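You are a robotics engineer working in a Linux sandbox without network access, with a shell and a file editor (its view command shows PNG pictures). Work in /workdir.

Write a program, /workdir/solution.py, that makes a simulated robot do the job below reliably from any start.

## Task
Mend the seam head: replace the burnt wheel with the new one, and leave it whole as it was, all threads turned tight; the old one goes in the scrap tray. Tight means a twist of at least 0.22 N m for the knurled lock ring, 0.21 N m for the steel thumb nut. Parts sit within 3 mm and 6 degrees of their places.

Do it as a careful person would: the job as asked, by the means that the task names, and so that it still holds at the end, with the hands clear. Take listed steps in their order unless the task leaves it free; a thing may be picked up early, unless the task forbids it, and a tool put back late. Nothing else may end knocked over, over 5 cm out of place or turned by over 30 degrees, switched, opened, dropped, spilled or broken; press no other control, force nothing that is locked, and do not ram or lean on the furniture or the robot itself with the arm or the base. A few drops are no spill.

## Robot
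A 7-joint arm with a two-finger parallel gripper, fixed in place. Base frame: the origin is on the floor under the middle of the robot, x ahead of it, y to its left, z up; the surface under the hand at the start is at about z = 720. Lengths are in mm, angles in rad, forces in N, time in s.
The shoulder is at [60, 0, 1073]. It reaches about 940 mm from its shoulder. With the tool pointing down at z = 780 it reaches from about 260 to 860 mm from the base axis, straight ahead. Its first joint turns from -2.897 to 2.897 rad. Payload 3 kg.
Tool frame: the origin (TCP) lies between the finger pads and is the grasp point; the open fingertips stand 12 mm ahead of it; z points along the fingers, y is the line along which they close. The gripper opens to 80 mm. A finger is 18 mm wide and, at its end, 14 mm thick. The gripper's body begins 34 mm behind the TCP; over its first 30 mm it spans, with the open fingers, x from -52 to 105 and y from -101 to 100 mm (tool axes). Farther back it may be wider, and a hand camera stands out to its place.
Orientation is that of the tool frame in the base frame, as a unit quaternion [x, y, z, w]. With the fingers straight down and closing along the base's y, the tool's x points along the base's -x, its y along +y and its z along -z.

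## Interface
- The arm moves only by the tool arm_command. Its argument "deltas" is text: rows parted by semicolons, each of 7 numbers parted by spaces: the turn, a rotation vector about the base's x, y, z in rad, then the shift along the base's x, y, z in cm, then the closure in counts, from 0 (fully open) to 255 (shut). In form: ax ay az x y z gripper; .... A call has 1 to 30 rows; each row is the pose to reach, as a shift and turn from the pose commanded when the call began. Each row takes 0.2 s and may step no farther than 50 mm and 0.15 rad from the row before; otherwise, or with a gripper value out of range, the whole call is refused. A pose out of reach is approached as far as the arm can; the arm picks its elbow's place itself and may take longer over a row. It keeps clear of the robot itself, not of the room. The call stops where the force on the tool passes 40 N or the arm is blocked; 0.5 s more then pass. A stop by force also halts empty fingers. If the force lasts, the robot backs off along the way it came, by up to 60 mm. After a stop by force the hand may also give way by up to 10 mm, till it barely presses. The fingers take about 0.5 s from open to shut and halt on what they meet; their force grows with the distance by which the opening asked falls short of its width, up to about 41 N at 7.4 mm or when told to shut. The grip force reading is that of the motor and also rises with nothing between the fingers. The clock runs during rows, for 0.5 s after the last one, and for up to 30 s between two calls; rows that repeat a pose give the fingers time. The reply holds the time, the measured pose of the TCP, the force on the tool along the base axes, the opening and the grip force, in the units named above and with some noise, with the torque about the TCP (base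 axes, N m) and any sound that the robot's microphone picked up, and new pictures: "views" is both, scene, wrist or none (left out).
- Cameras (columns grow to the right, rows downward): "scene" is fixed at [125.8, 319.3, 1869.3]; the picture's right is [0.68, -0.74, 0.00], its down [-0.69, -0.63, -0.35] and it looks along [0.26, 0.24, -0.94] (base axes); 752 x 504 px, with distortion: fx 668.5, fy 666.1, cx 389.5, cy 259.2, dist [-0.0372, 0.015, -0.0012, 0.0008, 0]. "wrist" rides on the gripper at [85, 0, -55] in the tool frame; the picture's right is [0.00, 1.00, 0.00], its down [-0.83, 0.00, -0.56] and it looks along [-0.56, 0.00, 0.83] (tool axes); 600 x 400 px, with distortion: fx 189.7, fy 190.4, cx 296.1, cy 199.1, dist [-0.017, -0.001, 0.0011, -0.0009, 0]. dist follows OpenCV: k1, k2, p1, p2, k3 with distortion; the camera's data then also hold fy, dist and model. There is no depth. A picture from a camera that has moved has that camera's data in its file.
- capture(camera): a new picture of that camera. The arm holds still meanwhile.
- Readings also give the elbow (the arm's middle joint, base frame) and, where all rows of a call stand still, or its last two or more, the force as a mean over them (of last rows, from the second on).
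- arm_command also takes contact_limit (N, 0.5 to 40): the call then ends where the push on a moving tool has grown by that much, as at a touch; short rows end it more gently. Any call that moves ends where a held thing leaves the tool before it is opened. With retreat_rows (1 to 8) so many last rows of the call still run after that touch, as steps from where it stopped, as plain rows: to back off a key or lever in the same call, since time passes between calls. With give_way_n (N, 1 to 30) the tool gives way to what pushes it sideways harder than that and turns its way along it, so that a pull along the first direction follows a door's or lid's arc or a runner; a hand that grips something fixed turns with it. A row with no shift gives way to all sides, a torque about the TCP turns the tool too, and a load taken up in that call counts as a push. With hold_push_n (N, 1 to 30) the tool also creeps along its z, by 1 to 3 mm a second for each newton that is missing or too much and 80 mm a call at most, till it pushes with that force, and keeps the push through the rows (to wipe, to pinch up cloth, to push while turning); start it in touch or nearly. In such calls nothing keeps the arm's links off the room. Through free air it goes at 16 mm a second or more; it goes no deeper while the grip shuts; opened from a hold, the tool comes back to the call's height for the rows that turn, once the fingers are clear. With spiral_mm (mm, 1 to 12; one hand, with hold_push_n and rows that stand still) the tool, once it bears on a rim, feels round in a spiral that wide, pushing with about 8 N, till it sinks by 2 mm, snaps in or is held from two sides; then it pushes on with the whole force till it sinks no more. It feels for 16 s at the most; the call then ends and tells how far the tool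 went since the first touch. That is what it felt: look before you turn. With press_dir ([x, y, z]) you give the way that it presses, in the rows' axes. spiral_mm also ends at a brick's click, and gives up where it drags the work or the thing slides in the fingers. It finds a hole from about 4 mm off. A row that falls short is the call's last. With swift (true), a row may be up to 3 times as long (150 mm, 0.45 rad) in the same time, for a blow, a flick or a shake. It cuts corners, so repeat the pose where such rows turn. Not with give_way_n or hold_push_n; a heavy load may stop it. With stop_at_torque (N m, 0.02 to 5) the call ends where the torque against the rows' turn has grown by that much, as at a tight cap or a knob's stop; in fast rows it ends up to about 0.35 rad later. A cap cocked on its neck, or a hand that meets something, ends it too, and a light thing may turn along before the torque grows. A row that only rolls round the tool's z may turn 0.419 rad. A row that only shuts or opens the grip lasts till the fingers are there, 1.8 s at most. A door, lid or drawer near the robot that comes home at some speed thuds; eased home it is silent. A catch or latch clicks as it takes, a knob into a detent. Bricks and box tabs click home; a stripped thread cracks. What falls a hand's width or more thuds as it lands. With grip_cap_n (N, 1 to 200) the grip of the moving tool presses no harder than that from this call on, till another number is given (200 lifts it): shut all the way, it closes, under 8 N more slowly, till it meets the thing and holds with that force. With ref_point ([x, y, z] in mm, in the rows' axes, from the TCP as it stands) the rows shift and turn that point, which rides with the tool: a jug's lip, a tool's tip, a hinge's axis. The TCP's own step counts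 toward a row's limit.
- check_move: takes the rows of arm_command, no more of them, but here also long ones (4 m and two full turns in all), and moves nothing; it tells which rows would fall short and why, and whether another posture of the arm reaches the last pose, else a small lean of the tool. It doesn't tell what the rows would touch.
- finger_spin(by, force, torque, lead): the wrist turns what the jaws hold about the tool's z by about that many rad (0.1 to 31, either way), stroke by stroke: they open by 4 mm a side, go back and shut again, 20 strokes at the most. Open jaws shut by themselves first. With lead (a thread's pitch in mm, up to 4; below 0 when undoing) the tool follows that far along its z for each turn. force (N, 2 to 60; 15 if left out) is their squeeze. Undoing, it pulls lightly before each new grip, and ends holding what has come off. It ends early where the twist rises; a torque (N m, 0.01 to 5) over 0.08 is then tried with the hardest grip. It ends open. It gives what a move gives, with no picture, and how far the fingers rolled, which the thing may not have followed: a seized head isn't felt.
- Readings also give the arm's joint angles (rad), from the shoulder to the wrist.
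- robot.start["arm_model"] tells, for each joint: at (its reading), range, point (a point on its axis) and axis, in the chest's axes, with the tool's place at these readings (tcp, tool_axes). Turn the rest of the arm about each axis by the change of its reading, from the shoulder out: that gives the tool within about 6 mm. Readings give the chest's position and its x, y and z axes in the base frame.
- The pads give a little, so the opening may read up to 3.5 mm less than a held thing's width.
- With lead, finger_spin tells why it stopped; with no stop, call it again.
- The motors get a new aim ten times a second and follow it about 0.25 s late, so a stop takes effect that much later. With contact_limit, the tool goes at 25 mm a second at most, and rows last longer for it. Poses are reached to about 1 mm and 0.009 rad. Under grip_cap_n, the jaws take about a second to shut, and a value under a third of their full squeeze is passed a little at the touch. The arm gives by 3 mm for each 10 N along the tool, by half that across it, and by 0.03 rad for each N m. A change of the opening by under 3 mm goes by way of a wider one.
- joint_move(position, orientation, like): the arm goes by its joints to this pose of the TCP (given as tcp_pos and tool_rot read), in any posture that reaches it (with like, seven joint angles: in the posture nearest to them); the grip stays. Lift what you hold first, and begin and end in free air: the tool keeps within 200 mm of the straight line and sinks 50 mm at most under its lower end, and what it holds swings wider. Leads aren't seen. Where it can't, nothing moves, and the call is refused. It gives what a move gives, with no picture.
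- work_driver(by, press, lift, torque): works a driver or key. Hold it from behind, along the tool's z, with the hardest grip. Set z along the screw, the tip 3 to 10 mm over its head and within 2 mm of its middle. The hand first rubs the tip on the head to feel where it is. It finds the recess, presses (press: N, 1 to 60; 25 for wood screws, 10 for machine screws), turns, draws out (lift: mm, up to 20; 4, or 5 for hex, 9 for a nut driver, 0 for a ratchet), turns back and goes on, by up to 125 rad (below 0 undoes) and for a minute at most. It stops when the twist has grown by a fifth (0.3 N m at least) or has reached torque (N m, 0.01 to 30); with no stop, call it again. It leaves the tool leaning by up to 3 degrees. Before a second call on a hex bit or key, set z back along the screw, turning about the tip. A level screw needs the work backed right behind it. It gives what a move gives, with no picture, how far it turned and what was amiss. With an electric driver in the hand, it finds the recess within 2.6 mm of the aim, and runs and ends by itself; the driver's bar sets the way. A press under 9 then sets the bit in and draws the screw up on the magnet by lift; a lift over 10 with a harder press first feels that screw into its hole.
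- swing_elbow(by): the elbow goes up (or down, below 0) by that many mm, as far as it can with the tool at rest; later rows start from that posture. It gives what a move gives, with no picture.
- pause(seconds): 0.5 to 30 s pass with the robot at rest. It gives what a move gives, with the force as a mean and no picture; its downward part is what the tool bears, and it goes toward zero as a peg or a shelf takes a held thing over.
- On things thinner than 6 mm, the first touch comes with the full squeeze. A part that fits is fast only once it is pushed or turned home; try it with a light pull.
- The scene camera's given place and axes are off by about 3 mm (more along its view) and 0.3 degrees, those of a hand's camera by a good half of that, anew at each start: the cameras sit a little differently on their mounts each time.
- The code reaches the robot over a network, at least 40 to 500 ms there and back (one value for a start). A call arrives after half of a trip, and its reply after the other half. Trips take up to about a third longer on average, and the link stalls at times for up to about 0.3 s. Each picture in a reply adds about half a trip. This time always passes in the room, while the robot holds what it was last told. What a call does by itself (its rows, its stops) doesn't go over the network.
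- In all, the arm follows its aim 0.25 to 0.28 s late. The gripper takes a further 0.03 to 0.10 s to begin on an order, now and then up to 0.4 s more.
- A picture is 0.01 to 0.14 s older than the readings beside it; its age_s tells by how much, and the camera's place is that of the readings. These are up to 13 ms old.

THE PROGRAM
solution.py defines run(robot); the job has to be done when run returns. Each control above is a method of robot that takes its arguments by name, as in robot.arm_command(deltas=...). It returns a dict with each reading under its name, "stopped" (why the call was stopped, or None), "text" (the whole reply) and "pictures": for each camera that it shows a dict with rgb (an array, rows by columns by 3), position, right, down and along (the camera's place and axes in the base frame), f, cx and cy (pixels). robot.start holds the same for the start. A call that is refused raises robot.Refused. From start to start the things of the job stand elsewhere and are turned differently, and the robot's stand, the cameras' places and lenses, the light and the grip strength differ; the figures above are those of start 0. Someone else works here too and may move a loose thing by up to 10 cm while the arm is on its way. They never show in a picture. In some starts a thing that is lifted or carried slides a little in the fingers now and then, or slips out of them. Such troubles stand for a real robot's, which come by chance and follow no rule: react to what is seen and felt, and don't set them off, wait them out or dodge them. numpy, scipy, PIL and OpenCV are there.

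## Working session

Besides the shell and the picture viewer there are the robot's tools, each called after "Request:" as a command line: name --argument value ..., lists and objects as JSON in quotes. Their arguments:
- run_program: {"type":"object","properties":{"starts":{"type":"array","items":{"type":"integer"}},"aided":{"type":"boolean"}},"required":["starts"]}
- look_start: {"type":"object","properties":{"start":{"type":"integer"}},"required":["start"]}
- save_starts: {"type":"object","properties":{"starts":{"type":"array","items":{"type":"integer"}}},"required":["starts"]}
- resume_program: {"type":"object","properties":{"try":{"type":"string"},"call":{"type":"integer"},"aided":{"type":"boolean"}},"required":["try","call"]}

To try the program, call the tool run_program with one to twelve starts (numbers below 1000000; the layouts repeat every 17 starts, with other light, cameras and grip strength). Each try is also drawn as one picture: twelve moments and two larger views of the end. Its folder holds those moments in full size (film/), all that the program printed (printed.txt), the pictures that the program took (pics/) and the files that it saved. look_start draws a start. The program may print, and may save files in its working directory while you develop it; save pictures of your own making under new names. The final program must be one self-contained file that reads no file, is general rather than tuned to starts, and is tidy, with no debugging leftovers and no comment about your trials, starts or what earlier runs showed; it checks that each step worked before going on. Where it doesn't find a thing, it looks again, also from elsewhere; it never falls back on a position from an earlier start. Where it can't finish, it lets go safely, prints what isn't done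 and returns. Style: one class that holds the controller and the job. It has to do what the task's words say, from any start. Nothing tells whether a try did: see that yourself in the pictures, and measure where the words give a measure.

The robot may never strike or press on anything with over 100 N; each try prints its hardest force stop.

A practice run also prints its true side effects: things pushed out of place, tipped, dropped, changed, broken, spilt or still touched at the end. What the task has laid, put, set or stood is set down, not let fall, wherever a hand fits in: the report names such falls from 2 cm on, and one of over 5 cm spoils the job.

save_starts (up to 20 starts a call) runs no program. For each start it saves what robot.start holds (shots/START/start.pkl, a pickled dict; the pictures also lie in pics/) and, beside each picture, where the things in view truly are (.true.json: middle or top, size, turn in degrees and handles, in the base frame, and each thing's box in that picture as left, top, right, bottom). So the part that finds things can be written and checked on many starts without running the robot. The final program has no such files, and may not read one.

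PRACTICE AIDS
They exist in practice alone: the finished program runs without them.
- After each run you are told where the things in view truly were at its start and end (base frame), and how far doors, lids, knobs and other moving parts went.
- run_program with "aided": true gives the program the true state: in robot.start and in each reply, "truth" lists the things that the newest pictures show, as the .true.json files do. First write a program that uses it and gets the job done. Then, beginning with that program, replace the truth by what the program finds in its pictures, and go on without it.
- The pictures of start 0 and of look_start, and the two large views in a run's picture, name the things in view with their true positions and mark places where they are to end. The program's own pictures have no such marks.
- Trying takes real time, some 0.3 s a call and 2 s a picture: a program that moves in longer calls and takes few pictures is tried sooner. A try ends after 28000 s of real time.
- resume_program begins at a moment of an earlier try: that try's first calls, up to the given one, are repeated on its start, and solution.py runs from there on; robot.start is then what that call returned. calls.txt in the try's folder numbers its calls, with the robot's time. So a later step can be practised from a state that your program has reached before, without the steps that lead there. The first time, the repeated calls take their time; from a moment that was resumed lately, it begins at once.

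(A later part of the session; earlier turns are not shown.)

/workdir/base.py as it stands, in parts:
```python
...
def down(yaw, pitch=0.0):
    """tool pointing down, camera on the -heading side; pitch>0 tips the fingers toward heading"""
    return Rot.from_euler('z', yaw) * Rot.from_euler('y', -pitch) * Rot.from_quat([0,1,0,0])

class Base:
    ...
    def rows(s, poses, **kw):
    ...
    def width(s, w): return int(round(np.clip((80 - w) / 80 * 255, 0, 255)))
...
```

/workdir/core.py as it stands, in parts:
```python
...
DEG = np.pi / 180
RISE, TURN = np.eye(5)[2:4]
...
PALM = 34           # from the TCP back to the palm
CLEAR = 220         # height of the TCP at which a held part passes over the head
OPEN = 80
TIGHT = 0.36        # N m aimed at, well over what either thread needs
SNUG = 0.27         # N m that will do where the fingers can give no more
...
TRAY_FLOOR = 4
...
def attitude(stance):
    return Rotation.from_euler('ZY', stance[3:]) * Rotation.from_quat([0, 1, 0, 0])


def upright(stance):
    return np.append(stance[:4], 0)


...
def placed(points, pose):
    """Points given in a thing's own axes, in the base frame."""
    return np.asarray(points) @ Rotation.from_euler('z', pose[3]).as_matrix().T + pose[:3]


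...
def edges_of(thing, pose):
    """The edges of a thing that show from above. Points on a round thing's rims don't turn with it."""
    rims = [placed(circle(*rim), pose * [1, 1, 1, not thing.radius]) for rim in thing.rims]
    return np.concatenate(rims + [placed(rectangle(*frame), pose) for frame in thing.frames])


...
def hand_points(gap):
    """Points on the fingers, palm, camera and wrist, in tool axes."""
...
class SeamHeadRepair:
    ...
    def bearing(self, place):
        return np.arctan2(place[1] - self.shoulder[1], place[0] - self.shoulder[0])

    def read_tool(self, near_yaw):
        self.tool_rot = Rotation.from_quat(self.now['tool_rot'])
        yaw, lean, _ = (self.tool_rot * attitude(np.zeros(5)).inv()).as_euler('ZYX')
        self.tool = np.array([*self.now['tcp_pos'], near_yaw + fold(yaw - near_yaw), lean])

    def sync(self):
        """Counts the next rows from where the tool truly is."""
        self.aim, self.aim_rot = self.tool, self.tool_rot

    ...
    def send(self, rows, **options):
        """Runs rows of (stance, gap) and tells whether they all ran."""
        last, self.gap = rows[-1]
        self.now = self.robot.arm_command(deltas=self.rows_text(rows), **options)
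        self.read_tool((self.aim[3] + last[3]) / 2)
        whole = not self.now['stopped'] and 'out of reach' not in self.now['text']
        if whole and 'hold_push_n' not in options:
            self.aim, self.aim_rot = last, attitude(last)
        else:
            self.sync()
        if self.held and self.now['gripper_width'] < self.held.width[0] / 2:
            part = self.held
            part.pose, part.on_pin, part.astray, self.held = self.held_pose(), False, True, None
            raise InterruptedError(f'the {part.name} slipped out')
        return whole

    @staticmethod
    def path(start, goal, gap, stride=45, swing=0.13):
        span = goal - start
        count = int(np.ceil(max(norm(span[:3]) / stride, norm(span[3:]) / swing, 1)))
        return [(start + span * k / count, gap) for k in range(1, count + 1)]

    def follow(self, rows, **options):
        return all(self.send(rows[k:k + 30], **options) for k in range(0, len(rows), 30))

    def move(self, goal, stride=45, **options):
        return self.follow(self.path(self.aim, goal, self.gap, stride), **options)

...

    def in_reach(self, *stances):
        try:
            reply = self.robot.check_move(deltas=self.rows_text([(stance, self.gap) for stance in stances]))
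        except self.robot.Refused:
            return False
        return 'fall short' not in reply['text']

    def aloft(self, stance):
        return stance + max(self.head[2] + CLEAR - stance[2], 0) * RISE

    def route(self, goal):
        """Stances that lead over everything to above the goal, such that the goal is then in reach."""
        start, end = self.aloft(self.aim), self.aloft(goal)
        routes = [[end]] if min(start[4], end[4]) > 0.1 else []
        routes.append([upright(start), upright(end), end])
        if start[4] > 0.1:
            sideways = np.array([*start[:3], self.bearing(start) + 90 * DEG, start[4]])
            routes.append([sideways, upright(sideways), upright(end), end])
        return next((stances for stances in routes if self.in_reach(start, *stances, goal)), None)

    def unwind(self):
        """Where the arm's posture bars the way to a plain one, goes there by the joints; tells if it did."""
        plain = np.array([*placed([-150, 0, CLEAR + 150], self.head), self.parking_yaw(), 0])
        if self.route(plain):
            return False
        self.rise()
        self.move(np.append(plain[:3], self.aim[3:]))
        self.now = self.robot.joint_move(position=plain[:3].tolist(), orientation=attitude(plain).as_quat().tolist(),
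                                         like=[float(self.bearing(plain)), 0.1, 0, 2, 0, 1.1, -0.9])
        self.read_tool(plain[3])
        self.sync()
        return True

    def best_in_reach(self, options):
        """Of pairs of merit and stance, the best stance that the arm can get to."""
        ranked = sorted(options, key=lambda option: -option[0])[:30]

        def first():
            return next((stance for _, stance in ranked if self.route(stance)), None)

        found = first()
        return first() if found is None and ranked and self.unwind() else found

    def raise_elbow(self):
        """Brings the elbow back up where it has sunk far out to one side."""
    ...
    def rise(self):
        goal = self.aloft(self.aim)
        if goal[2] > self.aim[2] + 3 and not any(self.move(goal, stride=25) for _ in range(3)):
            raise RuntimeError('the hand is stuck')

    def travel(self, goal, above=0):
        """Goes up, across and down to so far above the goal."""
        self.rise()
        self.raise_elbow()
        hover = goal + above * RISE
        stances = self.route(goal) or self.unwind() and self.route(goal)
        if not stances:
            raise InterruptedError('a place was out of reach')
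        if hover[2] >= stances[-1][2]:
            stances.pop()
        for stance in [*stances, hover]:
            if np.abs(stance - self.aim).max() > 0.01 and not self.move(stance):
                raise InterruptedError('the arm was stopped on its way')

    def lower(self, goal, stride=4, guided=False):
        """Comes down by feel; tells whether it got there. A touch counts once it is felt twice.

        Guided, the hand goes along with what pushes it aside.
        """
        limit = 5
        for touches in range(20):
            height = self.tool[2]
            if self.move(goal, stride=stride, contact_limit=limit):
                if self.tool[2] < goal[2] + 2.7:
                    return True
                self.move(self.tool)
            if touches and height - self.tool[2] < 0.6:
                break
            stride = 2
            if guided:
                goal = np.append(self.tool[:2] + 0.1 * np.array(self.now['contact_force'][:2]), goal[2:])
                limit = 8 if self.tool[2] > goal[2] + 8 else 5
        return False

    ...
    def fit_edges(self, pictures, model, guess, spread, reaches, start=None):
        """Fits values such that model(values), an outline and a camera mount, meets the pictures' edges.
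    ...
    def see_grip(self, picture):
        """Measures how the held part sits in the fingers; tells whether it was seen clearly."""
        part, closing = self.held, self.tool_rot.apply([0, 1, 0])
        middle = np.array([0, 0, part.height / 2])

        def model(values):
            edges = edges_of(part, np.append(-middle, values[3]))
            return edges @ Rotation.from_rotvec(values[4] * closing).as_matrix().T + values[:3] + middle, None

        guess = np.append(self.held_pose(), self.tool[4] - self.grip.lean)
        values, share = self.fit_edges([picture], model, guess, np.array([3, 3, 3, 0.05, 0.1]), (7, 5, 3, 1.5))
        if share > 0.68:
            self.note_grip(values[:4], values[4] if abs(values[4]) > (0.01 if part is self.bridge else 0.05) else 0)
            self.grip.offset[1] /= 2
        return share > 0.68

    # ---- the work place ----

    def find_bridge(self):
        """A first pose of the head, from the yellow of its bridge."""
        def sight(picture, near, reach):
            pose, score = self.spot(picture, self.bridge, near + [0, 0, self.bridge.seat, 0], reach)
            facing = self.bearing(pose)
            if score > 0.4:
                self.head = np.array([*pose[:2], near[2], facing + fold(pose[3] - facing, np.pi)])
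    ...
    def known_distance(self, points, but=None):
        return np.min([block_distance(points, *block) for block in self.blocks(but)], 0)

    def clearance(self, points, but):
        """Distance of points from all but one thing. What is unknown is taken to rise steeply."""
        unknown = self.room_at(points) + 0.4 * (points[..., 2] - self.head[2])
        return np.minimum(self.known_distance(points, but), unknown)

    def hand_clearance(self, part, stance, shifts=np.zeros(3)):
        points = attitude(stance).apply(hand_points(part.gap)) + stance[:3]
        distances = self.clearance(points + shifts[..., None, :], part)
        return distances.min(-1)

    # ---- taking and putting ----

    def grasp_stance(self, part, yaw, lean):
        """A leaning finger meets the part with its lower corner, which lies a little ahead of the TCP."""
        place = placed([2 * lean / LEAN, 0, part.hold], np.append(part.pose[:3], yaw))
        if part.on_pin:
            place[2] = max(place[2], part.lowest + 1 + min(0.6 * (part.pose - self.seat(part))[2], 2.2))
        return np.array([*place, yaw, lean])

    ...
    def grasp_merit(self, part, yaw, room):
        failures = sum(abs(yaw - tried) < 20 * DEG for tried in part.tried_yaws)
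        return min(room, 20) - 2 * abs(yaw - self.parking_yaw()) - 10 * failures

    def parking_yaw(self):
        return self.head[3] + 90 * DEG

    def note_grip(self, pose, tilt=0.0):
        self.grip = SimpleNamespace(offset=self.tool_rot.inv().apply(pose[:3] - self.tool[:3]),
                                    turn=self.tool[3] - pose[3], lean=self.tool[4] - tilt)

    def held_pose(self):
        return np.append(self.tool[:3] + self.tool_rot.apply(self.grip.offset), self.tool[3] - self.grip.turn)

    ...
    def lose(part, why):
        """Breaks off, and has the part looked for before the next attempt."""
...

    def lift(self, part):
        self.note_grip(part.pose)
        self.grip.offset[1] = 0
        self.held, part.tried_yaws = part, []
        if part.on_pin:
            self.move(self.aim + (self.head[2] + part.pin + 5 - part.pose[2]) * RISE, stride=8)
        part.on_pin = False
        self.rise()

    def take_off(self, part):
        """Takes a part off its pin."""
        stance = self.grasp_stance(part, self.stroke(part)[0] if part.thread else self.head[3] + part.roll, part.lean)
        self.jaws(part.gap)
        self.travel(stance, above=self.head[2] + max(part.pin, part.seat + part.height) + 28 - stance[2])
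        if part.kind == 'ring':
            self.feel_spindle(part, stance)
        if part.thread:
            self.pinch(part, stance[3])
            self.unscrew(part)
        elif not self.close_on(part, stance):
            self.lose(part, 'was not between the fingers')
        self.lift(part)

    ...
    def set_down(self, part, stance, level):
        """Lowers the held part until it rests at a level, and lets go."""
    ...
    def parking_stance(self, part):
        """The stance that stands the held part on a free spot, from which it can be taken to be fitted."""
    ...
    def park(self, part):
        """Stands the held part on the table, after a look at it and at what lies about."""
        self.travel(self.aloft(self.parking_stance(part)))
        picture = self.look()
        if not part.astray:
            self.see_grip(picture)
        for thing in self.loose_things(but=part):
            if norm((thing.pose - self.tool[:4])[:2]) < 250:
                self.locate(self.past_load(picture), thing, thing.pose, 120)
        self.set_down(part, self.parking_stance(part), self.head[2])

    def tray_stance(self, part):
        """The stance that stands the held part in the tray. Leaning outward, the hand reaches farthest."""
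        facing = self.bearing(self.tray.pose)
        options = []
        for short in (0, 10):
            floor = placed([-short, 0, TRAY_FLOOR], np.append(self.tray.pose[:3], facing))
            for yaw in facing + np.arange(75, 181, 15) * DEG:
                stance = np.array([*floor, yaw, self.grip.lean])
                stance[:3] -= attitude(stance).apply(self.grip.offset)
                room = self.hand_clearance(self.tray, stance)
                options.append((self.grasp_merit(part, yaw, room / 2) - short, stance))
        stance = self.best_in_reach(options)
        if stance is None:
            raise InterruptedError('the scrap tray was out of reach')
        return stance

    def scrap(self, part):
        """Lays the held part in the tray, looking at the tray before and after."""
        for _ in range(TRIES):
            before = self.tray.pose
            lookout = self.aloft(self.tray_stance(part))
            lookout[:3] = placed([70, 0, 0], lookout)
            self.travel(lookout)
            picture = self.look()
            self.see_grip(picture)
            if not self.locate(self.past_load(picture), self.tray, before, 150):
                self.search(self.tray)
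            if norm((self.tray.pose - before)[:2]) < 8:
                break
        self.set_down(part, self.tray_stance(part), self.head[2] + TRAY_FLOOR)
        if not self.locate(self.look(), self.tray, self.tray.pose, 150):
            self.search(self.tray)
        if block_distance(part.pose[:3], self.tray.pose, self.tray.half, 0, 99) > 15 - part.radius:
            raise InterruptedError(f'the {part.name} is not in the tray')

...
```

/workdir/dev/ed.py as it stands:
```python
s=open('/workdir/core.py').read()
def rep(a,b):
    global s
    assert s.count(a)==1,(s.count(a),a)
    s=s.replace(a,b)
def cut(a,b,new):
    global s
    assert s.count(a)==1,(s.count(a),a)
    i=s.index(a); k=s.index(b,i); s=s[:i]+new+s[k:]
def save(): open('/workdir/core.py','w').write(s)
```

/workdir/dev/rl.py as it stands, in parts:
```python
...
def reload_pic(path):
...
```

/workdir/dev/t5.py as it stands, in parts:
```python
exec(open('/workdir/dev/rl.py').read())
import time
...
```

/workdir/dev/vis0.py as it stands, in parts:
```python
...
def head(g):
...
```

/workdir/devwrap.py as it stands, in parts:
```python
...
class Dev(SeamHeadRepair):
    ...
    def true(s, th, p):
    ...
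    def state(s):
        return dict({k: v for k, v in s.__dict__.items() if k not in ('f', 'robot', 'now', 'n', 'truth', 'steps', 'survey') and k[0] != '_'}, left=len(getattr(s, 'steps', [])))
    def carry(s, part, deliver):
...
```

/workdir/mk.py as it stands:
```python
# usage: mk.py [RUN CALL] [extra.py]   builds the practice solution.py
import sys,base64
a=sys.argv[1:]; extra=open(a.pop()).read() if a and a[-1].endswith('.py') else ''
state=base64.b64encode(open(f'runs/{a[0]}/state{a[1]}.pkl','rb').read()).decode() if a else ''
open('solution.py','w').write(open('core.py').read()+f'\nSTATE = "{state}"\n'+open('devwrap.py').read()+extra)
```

```bash
cd /workdir && cat > /tmp/e4.py <<'EOF'
exec(open('/workdir/dev/ed.py').read())
rep("CLEAR = 220         # height of the TCP at which a held part passes over the head\n",
    "CLEAR = 220         # height of the TCP at which a held part passes over the head\nLOW = 70            # and that at which it passes over what lies on the table\n")
rep("self.now['gripper_width'] < self.held.width[0] / 2:", "self.now['gripper_width'] < self.held.width[0] - 3:")
rep('''            raise InterruptedError(f'the {part.name} slipped out')
''','''            raise InterruptedError(f'the {part.name} slipped out')
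        if 'leant on' in self.now['text'] and last[2] < height:
            raise InterruptedError('the arm touched something')
''')
rep('''        last, self.gap = rows[-1]
''','''        (last, self.gap), height = rows[-1], self.aim[2]
''')
cut("    def unwind(self):", "    def best_in_reach", '''    def unwind(self):
        """Brings a twisted arm back to a plain posture, by its joints; tells whether it did."""
        if np.abs(self.now['joint angles'])[[2, 4]].max() < 0.4:
            return False
        plain = np.array([*placed([-150, 0, CLEAR + 150], self.head), self.parking_yaw(), 0])
        self.rise()
        self.move(np.append(plain[:3], self.aim[3:]))
        self.now = self.robot.joint_move(position=plain[:3].tolist(), orientation=attitude(plain).as_quat().tolist(),
                                         like=[float(self.bearing(plain)), 0.1, 0, 2, 0, 1.1, -1.5])
        self.read_tool(plain[3])
        self.sync()
        return True

''')
cut("    def travel(self, goal, above=0):", "    def lower(self", '''    def safe_height(self, stance):
        """The height from which upward the hand and its load are well clear of everything."""
        load = edges_of(self.held, self.held_pose())[:, 0]
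        load[:, 2] = self.held_pose()[2]
        heights = self.head[2] + np.arange(CLEAR, LOW - 1, -10)
        room = self.hand_clearance(self.held, stance, np.outer(heights - stance[2], RISE[:3]),
                                   self.tool_rot.inv().apply(load - self.tool[:3]))
        return heights[np.cumprod(room[1:] > 18).sum()]

    def skim(self, goal):
        """Carries the held part gently to a stance, no higher than need be; tells whether the arm could."""
        stances = np.array([self.aim] + [stance for stance, _ in self.path(self.aim, goal, 0, 16, 0.08)])
        stances[:, 2] = ndimage.maximum_filter1d([self.safe_height(stance) for stance in stances], 5)
        if not self.in_reach(*stances[::4], goal):
            return False
        legs = zip([self.aim, *stances], [*stances, goal])
        return self.follow([row for start, end in legs for row in self.path(start, end, self.gap, 25)])

    def travel(self, goal, above=0):
        """Goes up, across and down to so far above the goal."""
        hover = goal + above * RISE
        if self.held and self.route(goal) and self.skim(hover):
            return
        self.rise()
        self.raise_elbow()
        stances = self.route(goal) or self.unwind() and self.route(goal)
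        if not stances:
            raise InterruptedError('a place was out of reach')
        if hover[2] >= stances[-1][2]:
            stances.pop()
        for stance in [*stances, hover]:
            if np.abs(stance - self.aim).max() > 0.01 and not self.move(stance):
                raise InterruptedError('the arm was stopped on its way')

''')
cut("    def hand_clearance(self", "    # ---- taking and putting", '''    def hand_clearance(self, part, stance, shifts=np.zeros(3), load=np.zeros((0, 3))):
        """The room round the hand, and round the forearm's end: a ball that bulges to the robot's left."""
        points = attitude(stance).apply(np.vstack([hand_points(part.gap), load])) + stance[:3]
        wrist = attitude(stance).apply([0, 0, -190]) + stance[:3]
        ball = placed([-60, 50, 0], np.append(wrist, self.bearing(self.head)))
        return np.minimum(self.clearance(points + shifts[..., None, :], part).min(-1),
                          self.known_distance(ball + shifts, part) - 90)

''')
cut("    def lift(self, part):", "    def take_off(self", '''    def lift(self, part):
        """Lifts the gripped part off the table, or off its pin by feel."""
        self.note_grip(part.pose)
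        self.grip.offset[1] = 0
        self.held, part.tried_yaws = part, []
        goal = self.aim + (self.head[2] + part.pin + 5 - part.pose[2] if part.on_pin else 10) * RISE
        if not any(self.move(goal, stride=5, contact_limit=20) for _ in range(4)):
            self.held = None
            self.lose(part, 'did not come up')
        part.on_pin = False

''')
rep("        self.travel(self.aloft(self.parking_stance(part)))\n", "        self.travel(self.parking_stance(part), above=55)\n")
rep('''            lookout = self.aloft(self.tray_stance(part))
            lookout[:3] = placed([70, 0, 0], lookout)
''','''            lookout = self.tray_stance(part)
            lookout[:3] = placed([110, 0, 80], lookout)
            lookout[2] = max(lookout[2], self.safe_height(lookout))
''')
rep('''        self.set_down(part, self.tray_stance(part), self.head[2] + TRAY_FLOOR)
''','''        stance = self.tray_stance(part)
        self.tray.tried_yaws.append(stance[3])
        self.set_down(part, stance, self.head[2] + TRAY_FLOOR)
''')
rep("self.grasp_merit(part, yaw, room / 2) - short", "self.grasp_merit(self.tray, yaw, room / 3) - short")
rep('''        self.held, part.tried_yaws = part, []
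        self.rise()

    def recover''','''        self.held, part.tried_yaws = part, []

    def recover''')
save()
EOF
python /tmp/e4.py && python mk.py 022_start7 213 && grep -n "^21[0-4]" runs/022_start7/calls.txt | cut -c1-100
```

```text
210:210 411.3 s arm_command
211:211 412.4 s arm_command
212:212 413.6 s arm_command
213:213 416.0 s arm_command
214:214 417.2 s arm_command
```

Request:
resume_program --try "022_start7" --call 213 --aided true

```text
start 7: the program ran to its end; ended at 1211 s after 428 calls; force stops 0; side effects: none; picture: runs/023_start7/film.png
truly, at the start (base frame, mm): new wheel middle [651.0, 264.0, 731.0], turned 147.0 degrees; clamp flange middle [700.0, 50.0, 808.0], turned -90.0 degrees; fibre washer middle [700.0, 50.0, 818.0], turned -90.0 degrees; water swivel middle [700.0, 50.0, 854.0], turned -90.0 degrees; bearing bridge middle [700.0, 50.0, 873.0], turned -90.0 degrees; knurled lock ring middle [700.0, 50.0, 831.0], turned -90.0 degrees; steel thumb nut middle [700.0, 135.0, 888.0], turned -90.0 degrees; steel thumb nut middle [700.0, -35.0, 888.0], turned -90.0 degrees; burnt wheel middle [700.0, 50.0, 791.0], turned -90.0 degrees; scrap tray top [606.0, -218.0, 724.0], turned -63.0 degrees
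truly, at the end (base frame, mm): new wheel middle [700.0, 50.0, 791.0], turned -90.0 degrees; clamp flange middle [700.0, 50.0, 808.0], turned -90.0 degrees; fibre washer middle [700.0, 50.0, 818.0], turned -90.0 degrees; water swivel middle [700.0, 50.0, 854.0], turned -90.0 degrees; bearing bridge middle [701.0, 49.0, 873.0], turned -90.0 degrees; knurled lock ring middle [700.0, 50.0, 831.0], turned 4.0 degrees; steel thumb nut middle [700.0, 135.0, 888.0], turned -113.0 degrees; steel thumb nut middle [700.0, -35.0, 888.0], turned -114.0 degrees; burnt wheel middle [606.0, -218.0, 735.0], turned 173.0 degrees; scrap tray top [606.0, -218.0, 724.0], turned -63.0 degrees; scrap tray middle [606.0, -218.0, 732.0], turned -63.0 degrees; leaflet middle [954.0, 173.0, 853.0], turned -95.0 degrees
Trying again: the new wheel did not come to its seat.
The seam head is mended.
```

```bash
cd /workdir; ./lg 023_start7 213 245 230 | grep -v "spot\|PIC" | head -26; echo; grep -B14 "!!! Try" runs/023_start7/log.txt | sed 's/  */ /g' | cut -c1-260; grep -c "not in reach" runs/023_start7/log.txt; grep -E "GRIP|LOCATE scrap" runs/023_start7/log.txt | sed 's/  */ /g' | cut -c1-140
```

```text
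214 417.2 take_off/jaws [520.1 291.1 939.3 90.2 0.3] e [-0.7 -0.1 -1.1 0. 0.3] F [-0.5,0.3,-0.3] Tz -0.02 w 50.6 0.0
 not in reach [697.91 49.1 830.22 3.14 0.79]
216 419.2 take_off/travel/unwind [548.5 49.6 1092.2 90.3 0.1] e [-1.4 0.1 1.8 0.2 0.1] F [0.0,1.1,-0.5] Tz 0.02 w 50.6 0.0 q [-1.819,0.445,2.04,2.203,-0.428,1.189,-1.143]
 MOVED 219 scrap tray [606. -218. 732.] tilt 0 yaw -63.0 from [606. -218. 724.] tcp [698.1 49.3 940.9]
219 427.0 take_off/travel [698.1 49.3 940.9 180. 0.1] e [0.2 0.2 0.5 0.1 0.1] F [0.4,1.1,0.2] Tz 0.01 w 50.6 0.1 q [0.019,0.417,0.063,1.845,-0.026,0.88,-3.049]
220 428.9 take_off/travel [697.2 48.6 940.3 179.9 44.7] e [-0.7 -0.5 -0.1 -0. -0.3] F [-0.2,0.0,0.0] Tz -0.02 w 50.6 0.1 q [0.447,0.4,-0.424,2.318,-0.239,-0.335,-2.763]
221 429.8 take_off/travel [698.4 48.4 910.1 180.2 44.9] e [0.5 -0.7 -0.3 0.3 -0.1] F [0.6,-0.4,-1.6] Tz 0.0 w 50.6 0.0 q [0.449,0.489,-0.424,2.299,-0.229,-0.403,-2.749]
222 434.6 take_off/close_on/lower [697.6 48.9 830.4 180.1 44.9] e [-0.3 -0.2 0.2 0.2 -0.1] F [-0.9,-0.4,0.1] Tz 0.01 w 50.6 0.1
223 436.1 take_off/close_on/jaws [697.6 49.5 830.6 180.2 44.9] e [-0.3 0.4 0.4 0.3 -0.1] F [0.5,0.1,0.1] Tz 0.03 w 38.9 38.7
 HELD 224 fibre washer [-6.56 0.27 9.98] tilt 0 yaw -90.0
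224 439.6 take_off/lift [697.6 49.3 902.7 180.2 44.9] e [-0.3 0.2 -0.5 0.3 -0.1] F [1.2,-1.2,0.2] Tz 0.0 w 38.9 38.4
228 446.9 park/travel/skim [600.6 370.5 790.9 90.5 45.1] e [-0.1 -1.1 -0.7 0.3 0.2] F [0.0,-0.1,-0.8] Tz 0.01 w 38.9 39.5 q [1.381,1.478,-1.152,1.127,0.557,1.545,-1.121]
 GRIP fibre washer True 1.0 [-8.64 0.09 13.75] 180.3 45.1 err [-0.49 -1.14 0.58] yaw 0.1 tilt 0
 LOCATE knurled lock ring True [520.38 289.06 720.42 -1.18] err [-0.62 -0.94 0.92] yaw -44.6 tilt 0
 LOCATE water swivel True [539.82 209.11 720.42 -0. ] err [-0.18 -0.89 0.42] yaw -0.1 tilt 0
 LOCATE left thumb nut True [539.24 128.42 720.42 -1.18] err [-0.76 -0.58 0.42] yaw -0.4 tilt 0
 LOCATE new wheel True [650.28 263.02 720.42 0.98] err [-0.72 -0.98 0.42] yaw -0.7 tilt 0
233 449.9 park/set_down/travel/skim [580.3 353.4 771.8 90.5 45.1] e [-0.4 0.4 0.6 0.3 -0. ] F [0.5,-0.5,0.6] Tz -0.01 w 38.9 39.0 q [1.477,1.478,-1.15,1.3,0.59,1.461,-1.147]
234 451.7 park/set_down/lower [580.7 352.9 741.9 90.6 45. ] e [-0. -0.1 0.7 0.4 -0.1] F [0.3,-0.3,-0.2] Tz 0.05 w 38.9 38.6
235 453.4 park/set_down/lower [580.7 353.3 736.9 90.6 45. ] e [-0. 0.3 10.7 0.4 -0.1] F [-0.5,0.0,0.1] Tz 0.0 w 38.9 39.1 ST 5
236 454.5 park/set_down/lower [580.7 352.9 736.8 90.7 45. ] e [-0. -0.1 10.6 0.5 -0.2] F [0.4,0.1,1.0] Tz 0.0 w 38.9 38.6 ST 3
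237 455.8 park/set_down/jaws [580.6 353.1 737. 90.5 45. ] e [-0.1 0.2 0.2 -0.2 0.1] F [0.8,-0.6,0.4] Tz -0.02 w 49.9 0.1
238 458.2 park/set_down/rise [580.8 351.9 940.4 90.5 44.9] e [0.1 -1. -0. -0.2 -0.1] F [0.7,-0.8,-0.6] Tz -0.03 w 49.9 0.0
===== clamp flange park call 238 t 458.2 20:34:09
239 459.2 take_off/jaws [580.9 351.8 940.3 90.5 45. ] e [0.2 -1.1 -0.1 -0.2 0. ] F [0.8,0.5,-0.2] Tz 0.0 w 64.2 0.2
241 462.3 take_off/travel [696.9 46.2 940.6 179.6 45.2] e [-1. -2.9 0.2 -0.3 0.2] F [0.7,-1.5,-0.8] Tz 0.06 w 64.2 0.1 q [0.546,0.426,-0.557,2.311,-0.365,-0.354,-2.615]

335 597.9 fit/lower [701.8 51.7 851.1 178.2 48.1] e [-0.4 -0.7 51.9 -0.1 -2. ] F [-0.4, -0.7, -6.4] Tz 0.04 w 45.6 38.9 out of reach, approached as far as the arm can: row 2 (row 2: joint 6 at its end (1 is at the shoulder); short by 4.0 mm and 0.0 rad)
336 610.5 fit [702.8 52.3 845.2 179. 47.9] e [ 1. 0.6 -5.9 0.8 -0.1] F [-0.4, -0.8, -6.0] Tz -0.02 w 45.6 39.0 out of reach, approached as far as the arm can: row 1 (row 1: joint 6 at its end (1 is at the shoulder); short by 0.0 mm and 0.0 rad)
337 611.3 fit/lower [702.8 52.3 845.2 179. 47.9] e [ 0. 0. 46. 0.6 -2.2] F [0.3, -0.2, -5.9] Tz 0.0 w 45.6 39.0 out of reach, approached as far as the arm can: row 1 (row 1: joint 6 at its end (1 is at the shoulder); short by 5.0 mm and 0.017 rad)
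338 612.2 fit/lower [703.2 52.2 844.8 178.4 47.5] e [ 0.4 -0.1 45.6 0. -2.5] F [-0.5, -0.1, -5.4] Tz -0.01 w 45.6 39.3 out of reach, approached as far as the arm can: row 2 (row 2: joint 6 at its end (1 is at the shoulder); short by 4.0 mm and 0.0 rad)
339 624.8 fit [703.1 52.4 839.6 178.9 47.4] e [-0.1 0.2 -5.2 0.5 -0.1] F [-0.2, -0.2, -6.3] Tz -0.02 w 45.6 39.0 out of reach, approached as far as the arm can: row 1 (row 1: joint 6 at its end (1 is at the shoulder); short by 0.0 mm and 0.0 rad)
340 625.6 fit/lower [703.1 52.4 839.6 178.9 47.4] e [ 0. 0. 40.4 0.5 -2.7] F [-0.3, -0.3, -5.5] Tz -0.02 w 45.6 38.9 out of reach, approached as far as the arm can: row 1 (row 1: joint 6 at its end (1 is at the shoulder); short by 5.0 mm and 0.017 rad)
341 626.8 fit/lower [703.4 52.3 838.1 178.5 47.3] e [ 0.3 -0.1 38.9 0.2 -2.8] F [-2.4, -2.2, -4.9] Tz 0.0 w 45.6 39.4 out of reach, approached as far as the arm can: row 3 (row 3: joint 6 at its end (1 is at the shoulder); short by 4.0 mm and 0.017 rad)
342 628.3 fit/lower [704. 52.4 835.9 178.5 47.3] e [ 0.8 0.3 36.7 0.1 -2.8] F [-1.3, -3.0, -6.1] Tz 0.0 w 45.6 38.9 out of reach, approached as far as the arm can: row 4 (row 4: joint 6 at its end (1 is at the shoulder); short by 4.0 mm and 0.017 rad) stopped 
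343 629.5 fit/lower [704.2 52.4 834.8 178.5 47.4] e [ 0.3 0.3 35.6 0.1 -2.7] F [-3.1, -2.9, -5.6] Tz 0.04 w 45.6 38.9 out of reach, approached as far as the arm can: row 3 (row 3: joint 6 at its end (1 is at the shoulder); short by 3.0 mm and 0.017 rad) stoppe
344 630.6 fit/lower [704.2 52.5 834.7 178.5 47.3] e [ 0.3 0.4 35.5 0.2 -2.8] F [-2.9, -3.3, -5.0] Tz 0.03 w 45.6 39.1 stopped in row 3: the force on the tool ch
345 643.2 fit [704.1 52.5 829.4 178.5 47. ] e [-0.1 0. -5.3 -0.1 -0.3] F [-5.6, -2.7, -4.8] Tz 0.02 w 45.6 39.4 out of reach, approached as far as the arm can: row 1 (row 1: joint 6 at its end (1 is at the shoulder); short by 0.0 mm and 0.0 rad)
346 644.0 fit/lower [704.1 52.5 829.4 178.5 47. ] e [ 0. 0. 30.2 0.1 -3. ] F [-5.4, -2.1, -4.8] Tz -0.01 w 45.6 39.0 out of reach, approached as far as the arm can: row 1 (row 1: joint 6 at its end (1 is at the shoulder); short by 4.0 mm and 0.017 rad)
347 645.0 fit/lower [704.1 52.5 829.3 178.5 47. ] e [ 0.5 0.2 30.1 0.1 -3. ] F [-5.4, -3.2, -4.6] Tz 0.01 w 45.6 38.7 out of reach, approached as far as the arm can: row 2 (row 2: joint 6 at its end (1 is at the shoulder); short by 4.0 mm and 0.0 rad)
348 657.6 fit [704.1 52.3 827.1 178.9 47. ] e [ 0. -0.2 -2.2 0.4 -0. ] F [-9.9, -2.6, -1.4] Tz -0.03 w 45.6 39.0 out of reach, approached as far as the arm can: row 1 (row 1: joint 6 at its end (1 is at the shoulder); short by 0.0 mm and 0.0 rad)
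!!! Trying again: the new wheel did not come to its seat.
4
 GRIP fibre washer True 1.0 [-8.64 0.09 13.75] 180.3 45.1 err [-0.49 -1.14 0.58] yaw 0.1 tilt 0
 GRIP clamp flange True 0.99 [-8.19 0.08 14.08] 179.7 45.1 err [-0.06 -1.58 -0.54] yaw 0.0 tilt 0
 GRIP burnt wheel True 0.99 [-17.55 0.13 20.35] 179.2 45.0 err [ 0.22 -0.97 1. ] yaw 0.1 tilt 0
 LOCATE scrap tray True [ 602.96 -220.95 720.42 -1.1 ] err [-3.04 -2.95 0.92] yaw -0.3 tilt 0
 GRIP burnt wheel True 0.9 [-7.45 0.24 23.09] 180.1 22.6 err [-0.2 -1.73 1.02] yaw -0.5 tilt 0
 LOCATE scrap tray True [ 604.86 -218.72 720.42 -1.1 ] err [-1.14 -0.72 0.92] yaw 0.0 tilt 0
 LOCATE scrap tray True [ 607.83 -217.85 720.42 -1.1 ] err [1.83 0.15 0.92] yaw -0.2 tilt 0
 GRIP new wheel True 0.84 [-16.56 0.59 15.74] -91.5 50.1 err [ 1.09 -0.98 3.16] yaw -1.2 tilt 0
 GRIP new wheel True 1.0 [-20.27 0.16 16.9 ] -91.6 49.9 err [ 0.16 -1.08 -0.09] yaw -0.2 tilt 3
 LOCATE scrap tray True [ 602.84 -218.75 720.42 -1.15] err [-3.16 -0.75 0.92] yaw -2.8 tilt 0
 GRIP new wheel True 0.94 [-16.55 0.57 18.15] -180.3 44.8 err [-0.07 -0.1 0.46] yaw -0.2 tilt 0
 GRIP clamp flange True 0.97 [-11.45 0.36 11.01] 180.2 44.6 err [-0.33 -0.72 -0.28] yaw -0.0 tilt 0
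 GRIP fibre washer True 0.83 [-11.02 0.59 11.04] 180.4 45.3 err [ 0.09 -0.06 1.3 ] yaw -0.6 tilt 0
 GRIP knurled lock ring True 0.83 [-1.65 0.53 18.86] 158.0 0.1 err [-0.9 -0.51 0.03] yaw -44.9 tilt 0
 GRIP water swivel True 0.95 [-0.98 0.26 15.17] 90.5 0.1 err [-0.01 -0.44 0.23] yaw 0.2 tilt 0
 GRIP bearing bridge True 1.0 [-0.07 0.17 13.93] 89.9 0.2 err [-0.07 -0.47 0.57] yaw -0.5 tilt 0
 GRIP left thumb nut True 0.92 [ 0.11 0.26 17.19] 157.8 0.2 err [-0.27 -0.48 0.61] yaw 0.0 tilt 0
 GRIP right thumb nut True 0.87 [-0.7 -0.06 18.51] 157.9 -0.1 err [ 0.05 0.25 -0.11] yaw 0.3 tilt 0
```

```bash
cd /workdir && ./lg 023_start7 318 335 250 | grep -v "spot\|PIC" | head -28; grep -E "SLIDE|HELD" runs/022_*/log.txt | grep -v "tilt 0" | sed 's/  */ /g' | cut -c1-120 | head -20
```

```text
318 572.2 pick_up/close_on/jaws [648.3 264.2 745.8 54. 45. ] e [-2.3 0.6 0.9 -0.1 -0. ] F [-0.6,-1.0,0.1] Tz -0.01 w 45.6 38.8
 HELD 319 new wheel [-11.77 -0.05 9.45] tilt 0 yaw 146.0
319 573.2 pick_up/lift [649. 264.7 755. 54.1 45. ] e [-1.6 1.1 0.1 0. 0. ] F [1.2,0.0,-5.4] Tz 0.0 w 45.6 38.8
322 580.2 fit/travel/skim [690. 87.9 940.4 157.3 45. ] e [-0.2 0.5 -0. -0. 0. ] F [0.0,0.5,-5.9] Tz 0.01 w 45.6 38.8 q [1.065,0.541,-1.031,2.176,-1.063,-0.009,-1.414]
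323 582.0 fit/travel/skim [698.8 49.5 928. 179.3 44.7] e [-0. 0.4 0.2 -0.4 -0.3] F [0.0,0.1,-6.4] Tz -0.01 w 45.6 39.0 q [0.883,0.721,-1.073,2.145,-1.031,-0.548,-1.747]
 GRIP new wheel True 0.84 [-16.56 0.59 15.74] -91.5 50.1 err [1.09 -0.98 3.16] yaw -1.2 tilt 0
325 583.6 fit [698.8 50.7 913.1 178.3 50.2] e [0.3 1. -0.1 -0. 0.1] F [-0.3,-0.8,-5.7] Tz 0.01 w 45.6 38.7
326 586.6 fit/lower [698.5 50.4 879.8 178. 49.5] e [0. 0.7 56.6 -0.4 -0.5] F [0.0,0.6,-5.1] Tz -0.03 w 45.6 39.4 out of reach,approached as far as the arm can: row 12 (row 12: joint 6 at its end (1 is at the shoulder); short by 3.0 mm and 0.0 rad)
327 587.7 fit/lower [698.6 51. 876.7 178. 49.5] e [0.1 0.6 55.9 -0.3 -0.4] F [-0.8,-0.7,-5.7] Tz 0.02 w 45.6 39.2 out of reach,approached as far as the arm can: row 3 (row 3: joint 6 at its end (1 is at the shoulder); short by 3.0 mm and 0.0 rad)
328 589.1 fit/lower [699.9 51.2 873.6 178.6 49.5] e [1.4 0.3 56.5 0.3 -0.4] F [-0.2,0.4,-5.9] Tz 0.0 w 45.6 39.5 out of reach,approached as far as the arm can: row 4 (row 4: joint 6 at its end (1 is at the shoulder); short by 4.0 mm and 0.0 rad)
329 590.5 fit/lower [700.1 50.7 869. 178.5 49. ] e [0.2 -0.5 54.1 0. -0.9] F [-0.8,0.6,-5.3] Tz -0.03 w 45.6 38.8 out of reach,approached as far as the arm can: row 4 (row 4: joint 6 at its end (1 is at the shoulder); short by 3.0 mm and 0.0 rad)
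330 591.6 fit/lower [700.1 51.2 867. 178.5 49. ] e [0.1 0.4 57.8 0.1 -0.9] F [-0.1,0.0,-5.4] Tz -0.01 w 45.6 38.7 out of reach,approached as far as the arm can: row 3 (row 3: joint 6 at its end (1 is at the shoulder); short by 3.0 mm and 0.0 rad)
331 593.2 fit/lower [700.8 51.4 860.2 178.4 48.5] e [0.7 0.2 53. -0. -1.4] F [-0.2,-0.3,-6.0] Tz 0.01 w 45.6 38.8 out of reach,approached as far as the arm can: row 5 (row 5: joint 6 at its end (1 is at the shoulder); short by 3.0 mm and 0.0 rad)
332 594.4 fit/lower [700.8 51.7 857.7 178.3 48.4] e [0. 0.3 56.5 -0. -1.6] F [0.1,0.2,-4.5] Tz 0.01 w 45.6 39.6 out of reach,approached as far as the arm can: row 3 (row 3: joint 6 at its end (1 is at the shoulder); short by 4.0 mm and 0.0 rad)
333 595.6 fit/lower [700.6 51.2 855.8 178.4 48.5] e [-0.2 -0.5 56.6 0. -1.5] F [0.2,0.3,-5.4] Tz -0.02 w 45.6 38.8 out of reach,approached as far as the arm can: row 3 (row 3: joint 6 at its end (1 is at the shoulder); short by 4.0 mm and 0.0 rad)
334 597.0 fit/lower [702.1 52.5 851.1 178.4 47.9] e [1.5 1.3 51.9 -0. -2.2] F [0.7,-0.8,-5.4] Tz -0.02 w 45.6 39.9 out of reach,approached as far as the arm can: row 4 (row 4: joint 6 at its end (1 is at the shoulder); short by 3.0 mm and 0.0 rad)
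335 597.9 fit/lower [701.8 51.7 851.1 178.2 48.1] e [-0.4 -0.7 51.9 -0.1 -2. ] F [-0.4,-0.7,-6.4] Tz 0.04 w 45.6 38.9 out of reach,approached as far as the arm can: row 2 (row 2: joint 6 at its end (1 is at the shoulder); short by 4.0 mm and 0.0 rad)
runs/022_start0/log.txt: HELD 203 knurled lock ring [-0.54 -0.49 14.8 ] tilt 2 yaw 45.0
runs/022_start11/log.txt: HELD 142 water swivel [ 2.64 -0.06 5.89] tilt 1 yaw -45.0
runs/022_start11/log.txt: SLIDE 310 burnt wheel [-3.96 0.88 14.34] tilt 1 yaw -143.0
runs/022_start11/log.txt: SLIDE 314 burnt wheel [-3.82 -0.45 13.02] tilt 1 yaw -141.0
runs/022_start5/log.txt: HELD 127 water swivel [ 0.44 -0.04 5.4 ] tilt 1 yaw -90.0
runs/022_start5/log.txt: SLIDE 221 fibre washer [-5.84 -0.51 11.64] tilt 1 yaw -157.0
runs/022_start5/log.txt: HELD 344 new wheel [-12.37 0.3 15.52] tilt 1 yaw 4.0
runs/022_start6/log.txt: SLIDE 110 bearing bridge [ 1.94 0.18 14.11] tilt 1 yaw -90.0
runs/022_start6/log.txt: SLIDE 337 new wheel [-13.87 -0.29 17.36] tilt 2 yaw 90.0
runs/022_start6/log.txt: HELD 382 fibre washer [-6.07 -0.23 9.76] tilt 1 yaw 180.0
runs/022_start6/log.txt: SLIDE 387 fibre washer [-5.95 -0.31 10.52] tilt 3 yaw -90.0
runs/022_start9/log.txt: SLIDE 203 knurled lock ring [-0.54 0.24 15.1 ] tilt 4 yaw -157.0
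```

```bash
cd /workdir && for r in runs/022_start{1,5,6,9,11,12} runs/020_start{3,4,8}; do echo -n "$r "; grep HEAD $r/log.txt | cut -c1-34 | tr '\n' ' '; awk '/===== new wheel/{f=1} /===== clamp flange fit/{f=0} f' $r/log.txt | grep "fit/travel" | tail -1 | sed 's/.* q / /'; done; python - <<'EOF'
import json,glob,numpy as np
for k in range(17):
    T=json.load(open(glob.glob(f'/workdir/shots/{k}/pics/*scene*.true.json')[0]))
    T=T if isinstance(T,list) else T.get('things',T)
    b=[x for x in T if 'bridge' in x['name'] or 'swivel' in x['name']]
    print(k, round(np.hypot(b[0]['centre'][0]-60,b[0]['centre'][1])) if b else None,end='; ')
EOF
```

```text
runs/022_start1 HEAD [460.76 600.4  721.37   0.78]  [0.852, 0.567, 0.031, 1.796, -1.607, 0.075, -1.475]
runs/022_start5 HEAD [700.13 200.87 720.64  -0.  ]  [-0.353, 0.52, 0.658, 2.004, -1.878, 0.403, -1.306]
runs/022_start6 HEAD [650.13 150.55 721.24  -0.  ]  [0.202, 0.307, -0.038, 2.126, -2.075, 0.124, -0.935]
runs/022_start9 HEAD [699.56 101.02 721.31  -0.  ]  [-0.559, 0.485, 0.658, 2.044, -1.991, 0.253, -1.325]
runs/022_start11 HEAD [529.51 530.69 720.49   0.78]  [0.377, 0.597, 0.393, 1.817, -1.778, 0.103, -1.566]
runs/022_start12 HEAD [699.29 150.37 721.31  -0.  ]  [-0.112, 0.431, 0.272, 2.004, -1.932, 0.185, -1.196]
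runs/020_start3 HEAD [649.44 249.85 720.54  -0.  ]  [1.236, 0.597, -1.007, 2.04, -1.63, -0.136, -0.935]
runs/020_start4 HEAD [700.92   0.35 720.55   0.  ]  [-0.681, 0.492, 0.583, 2.002, -2.194, 0.093, -1.248]
runs/020_start8 HEAD [650.61  -0.01 721.05  -0.  ]  [-0.456, 0.326, 0.389, 2.087, -2.733, 0.038, -0.569]
0 759; 1 722; 2 590; 3 641; 4 640; 5 671; 6 609; 7 642; 8 590; 9 648; 10 722; 11 708; 12 657; 13 642; 14 642; 15 590; 16 708; 
```

```bash
cd /workdir && cat > /tmp/e5.py <<'EOF'
exec(open('/workdir/dev/ed.py').read())
cut("    def route(self, goal):", "    def unwind(self):", '''    def route(self, goal):
        """Stances that lead over everything to above the goal, such that the goal is then in reach.

        The wrist has most room to lean outward if it leans sideways first.
        """
        def ways_up(stance):
            sideways = np.array([*stance[:3], self.bearing(stance) + 90 * DEG, stance[4]])
            return [[upright(stance)]] + [[sideways, upright(sideways)]] * int(stance[4] > 0.1)

        start, end = self.aloft(self.aim), self.aloft(goal)
        routes = [[end]] if min(start[4], end[4]) > 0.1 else []
        routes += [[*up, *down[::-1], end] for down in ways_up(end)[::-1] for up in ways_up(start)]
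        return next((stances for stances in routes if self.in_reach(start, *stances, goal)), None)

''')
rep('''    def in_reach(self, *stances):
        try:
''','''    def in_reach(self, *stances):
        """Whether the arm can pass through the stances, and lean a little more at the last."""
        stances += (stances[-1] * [1, 1, 1, 1, 1.08],)
        try:
''')
cut("    def skim(self, goal):", "        self.rise()\n        self.raise_elbow()", '''    def skim(self, hover, goal):
        """Carries the held part gently to above the goal, no higher than need be; tells whether the arm could."""
        stances = np.array([self.aim] + [stance for stance, _ in self.path(self.aim, hover, 0, 16, 0.08)])
        stances[:, 2] = ndimage.maximum_filter1d([self.safe_height(stance) for stance in stances], 5)
        legs = zip([self.aim, *stances], [*stances, hover])
        return (self.in_reach(*stances[::4], goal)
                and self.follow([row for start, end in legs for row in self.path(start, end, self.gap, 25)]))

    def travel(self, goal, above=0):
        """Goes up, across and down to so far above the goal."""
        hover = goal + above * RISE
        if self.held and self.skim(hover, goal):
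            return
''')
save()
EOF
python /tmp/e5.py; cat > dev/t6.py <<'EOF'
exec(open('/workdir/dev/rl.py').read())
import glob,re,collections
res=collections.defaultdict(list)
for f in sorted(glob.glob('runs/02[23]_*/log.txt')):
    for n,w in re.findall(r'PIC (\d+) wrist (fit|park|scrap)\n\s+GRIP',open(f).read()):
        j,pic,T=reload_pic(f.replace('log.txt',f'p{int(n):02d}.pkl')); part=j.held
        T=[x for x in T if x['name'].split()[-2:]==part.name.split()[-2:]]
        if not T: continue
        T=min(T,key=lambda x:norm(x['centre']-j.tool[:3]))
        closing=j.tool_rot.apply([0,1,0]); middle=np.array([0,0,part.height/2])
        def model(v):
            e=edges_of(part,np.append(-middle,v[3])); return e@Rotation.from_rotvec(v[4]*closing).as_matrix().T+v[:3]+middle,None
        g=np.append(j.held_pose(),j.tool[4]-j.grip.lean); out=[]
        for sp,reaches in ((0.1,(7,5,3,1.5)),(0.1,(3,2,1.5)),(0.015,(7,5,3,1.5)),(0.015,(3,2,1.5))):
            v,sh=j.fit_edges([pic],model,g,np.array([3,3,3,0.05,sp]),reaches); e=v[:3]+middle-T['centre']
            out.append((sh,norm(e[:2]),abs(e[2]),abs(abs(v[4])/DEG-T['tilt'])))
        out+=[max(out[:2]),max(out[2:4]),max(out)]
        res[part.name.split()[-1] if part.kind!='wheel' else part.name[:3]].append(out)
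for k,v in res.items():
    v=np.array(v); print(k,len(v))
    for i in (0,2,4,5,6): print('   ',i,'share min',v[:,i,0].min().round(2),'xy',np.percentile(v[:,i,1],[50,100]).round(1),'z',np.percentile(v[:,i,2],[50,100]).round(1),'tilt',v[:,i,3].max().round(1))
EOF
python dev/t6.py
```

```text
Traceback (most recent call last):
  File "/workdir/dev/t6.py", line 6, in <module>
    j,pic,T=reload_pic(f.replace('log.txt',f'p{int(n):02d}.pkl')); part=j.held
            ~~~~~~~~~~^^^^^^^^^^^^^^^^^^^^^^^^^^^^^^^^^^^^^^^^^^^
  File "<string>", line 5, in reload_pic
AttributeError: Can't get attribute 'Refused' on <module '__main__' from '/workdir/dev/t6.py'>
```

```bash
cd /workdir && sed -i "s/'steps', 'survey')/'steps', 'survey', 'troubles')/" devwrap.py && sed -i '2a class Refused(Exception): pass' dev/rl.py && python dev/t6.py 2>&1 | tail -60
```

```text
nut 30
    0 share min 0.74 xy [1.  2.4] z [0.8 2. ] tilt 1.9
    2 share min 0.62 xy [1.1 2.8] z [1.2 2.5] tilt 0.8
    4 share min 0.74 xy [1.  2.4] z [0.8 2. ] tilt 1.9
    5 share min 0.63 xy [1.2 2.8] z [1.2 2.5] tilt 0.8
    6 share min 0.77 xy [1.2 2.8] z [1.  2.5] tilt 1.5
bridge 15
    0 share min 0.89 xy [1.1 1.7] z [1.2 1.9] tilt 0.3
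    2 share min 0.89 xy [1.1 1.7] z [1.2 1.9] tilt 0.4
    4 share min 0.89 xy [1.1 1.7] z [1.2 1.9] tilt 0.3
    5 share min 0.89 xy [1.1 1.7] z [1.2 1.9] tilt 0.4
    6 share min 0.89 xy [1.1 1.7] z [1.2 1.9] tilt 0.3
swivel 15
    0 share min 0.72 xy [1.1 2. ] z [1.1 2.1] tilt 1.5
    2 share min 0.7 xy [0.8 1.7] z [1.2 1.9] tilt 0.9
    4 share min 0.77 xy [1.2 2.3] z [0.9 2.1] tilt 1.6
    5 share min 0.73 xy [0.8 2.7] z [1.  1.9] tilt 0.8
    6 share min 0.77 xy [1.2 2.6] z [0.9 2.1] tilt 1.6
ring 16
    0 share min 0.73 xy [0.9 2.6] z [1.1 2.1] tilt 1.1
    2 share min 0.72 xy [1.2 2.6] z [0.8 1.9] tilt 1.0
    4 share min 0.73 xy [0.9 2.6] z [1.1 2.1] tilt 0.9
    5 share min 0.72 xy [1.2 2.7] z [0.9 1.9] tilt 0.7
    6 share min 0.73 xy [1.  2.7] z [0.9 2. ] tilt 0.9
washer 15
    0 share min 0.83 xy [0.9 1.8] z [1.  2.1] tilt 3.1
    2 share min 0.84 xy [0.9 1.8] z [0.7 2.1] tilt 0.7
    4 share min 0.84 xy [0.9 1.8] z [1.  2.1] tilt 3.1
    5 share min 0.84 xy [0.9 1.8] z [0.7 2.1] tilt 0.7
    6 share min 0.84 xy [0.9 1.8] z [0.7 2.1] tilt 3.1
flange 14
    0 share min 0.91 xy [1.1 1.6] z [0.2 0.9] tilt 1.6
    2 share min 0.91 xy [1.1 1.6] z [0.1 0.9] tilt 0.4
    4 share min 0.93 xy [1.1 1.6] z [0.2 0.9] tilt 1.6
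    5 share min 0.92 xy [1.1 1.6] z [0.1 0.9] tilt 0.4
    6 share min 0.93 xy [1.1 1.6] z [0.2 0.9] tilt 1.6
bur 21
    0 share min 0.74 xy [0.8 1.8] z [1.3 2.5] tilt 1.4
    2 share min 0.74 xy [0.8 1.8] z [1.3 2.5] tilt 1.0
    4 share min 0.74 xy [0.8 1.8] z [1.3 2.5] tilt 1.4
    5 share min 0.74 xy [0.8 1.8] z [1.3 2.5] tilt 1.0
    6 share min 0.74 xy [0.8 1.8] z [1.3 2.5] tilt 1.4
new 10
    0 share min 0.77 xy [0.9 1.9] z [1.2 3.2] tilt 5.4
    2 share min 0.79 xy [1.1 1.6] z [0.9 1.8] tilt 2.2
    4 share min 0.77 xy [0.9 1.9] z [1.2 3.2] tilt 5.4
    5 share min 0.79 xy [1.1 1.6] z [0.9 1.8] tilt 2.2
    6 share min 0.8 xy [1.1 1.6] z [0.9 1.8] tilt 2.0
```

```bash
cd /workdir && cat > /tmp/e6.py <<'EOF'
exec(open('/workdir/dev/ed.py').read())
cut("        values, share = self.fit_edges([picture], model, guess, np.array([3, 3, 3, 0.05, 0.1])", "    # ---- the work place", '''        values, share = max((self.fit_edges([picture], model, guess, np.array([3, 3, 3, 0.05, tilt]), (7, 5, 3, 1.5))
                             for tilt in (0.015, 0.1)), key=lambda result: result[1])
        if share < 0.66 or abs(values[4]) > 10 * DEG:
            return False
        self.note_grip(values[:4], values[4] if part is self.bridge and abs(values[4]) > 0.01 else 0)
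        self.grip.offset[1] /= 2
        return True

''')
rep("tells whether it was seen clearly.", "tells whether it was seen to sit fairly straight.")
save()
EOF
python /tmp/e6.py; python mk.py; cp core.py dev/core_024.py
```

```text
(no output)
```

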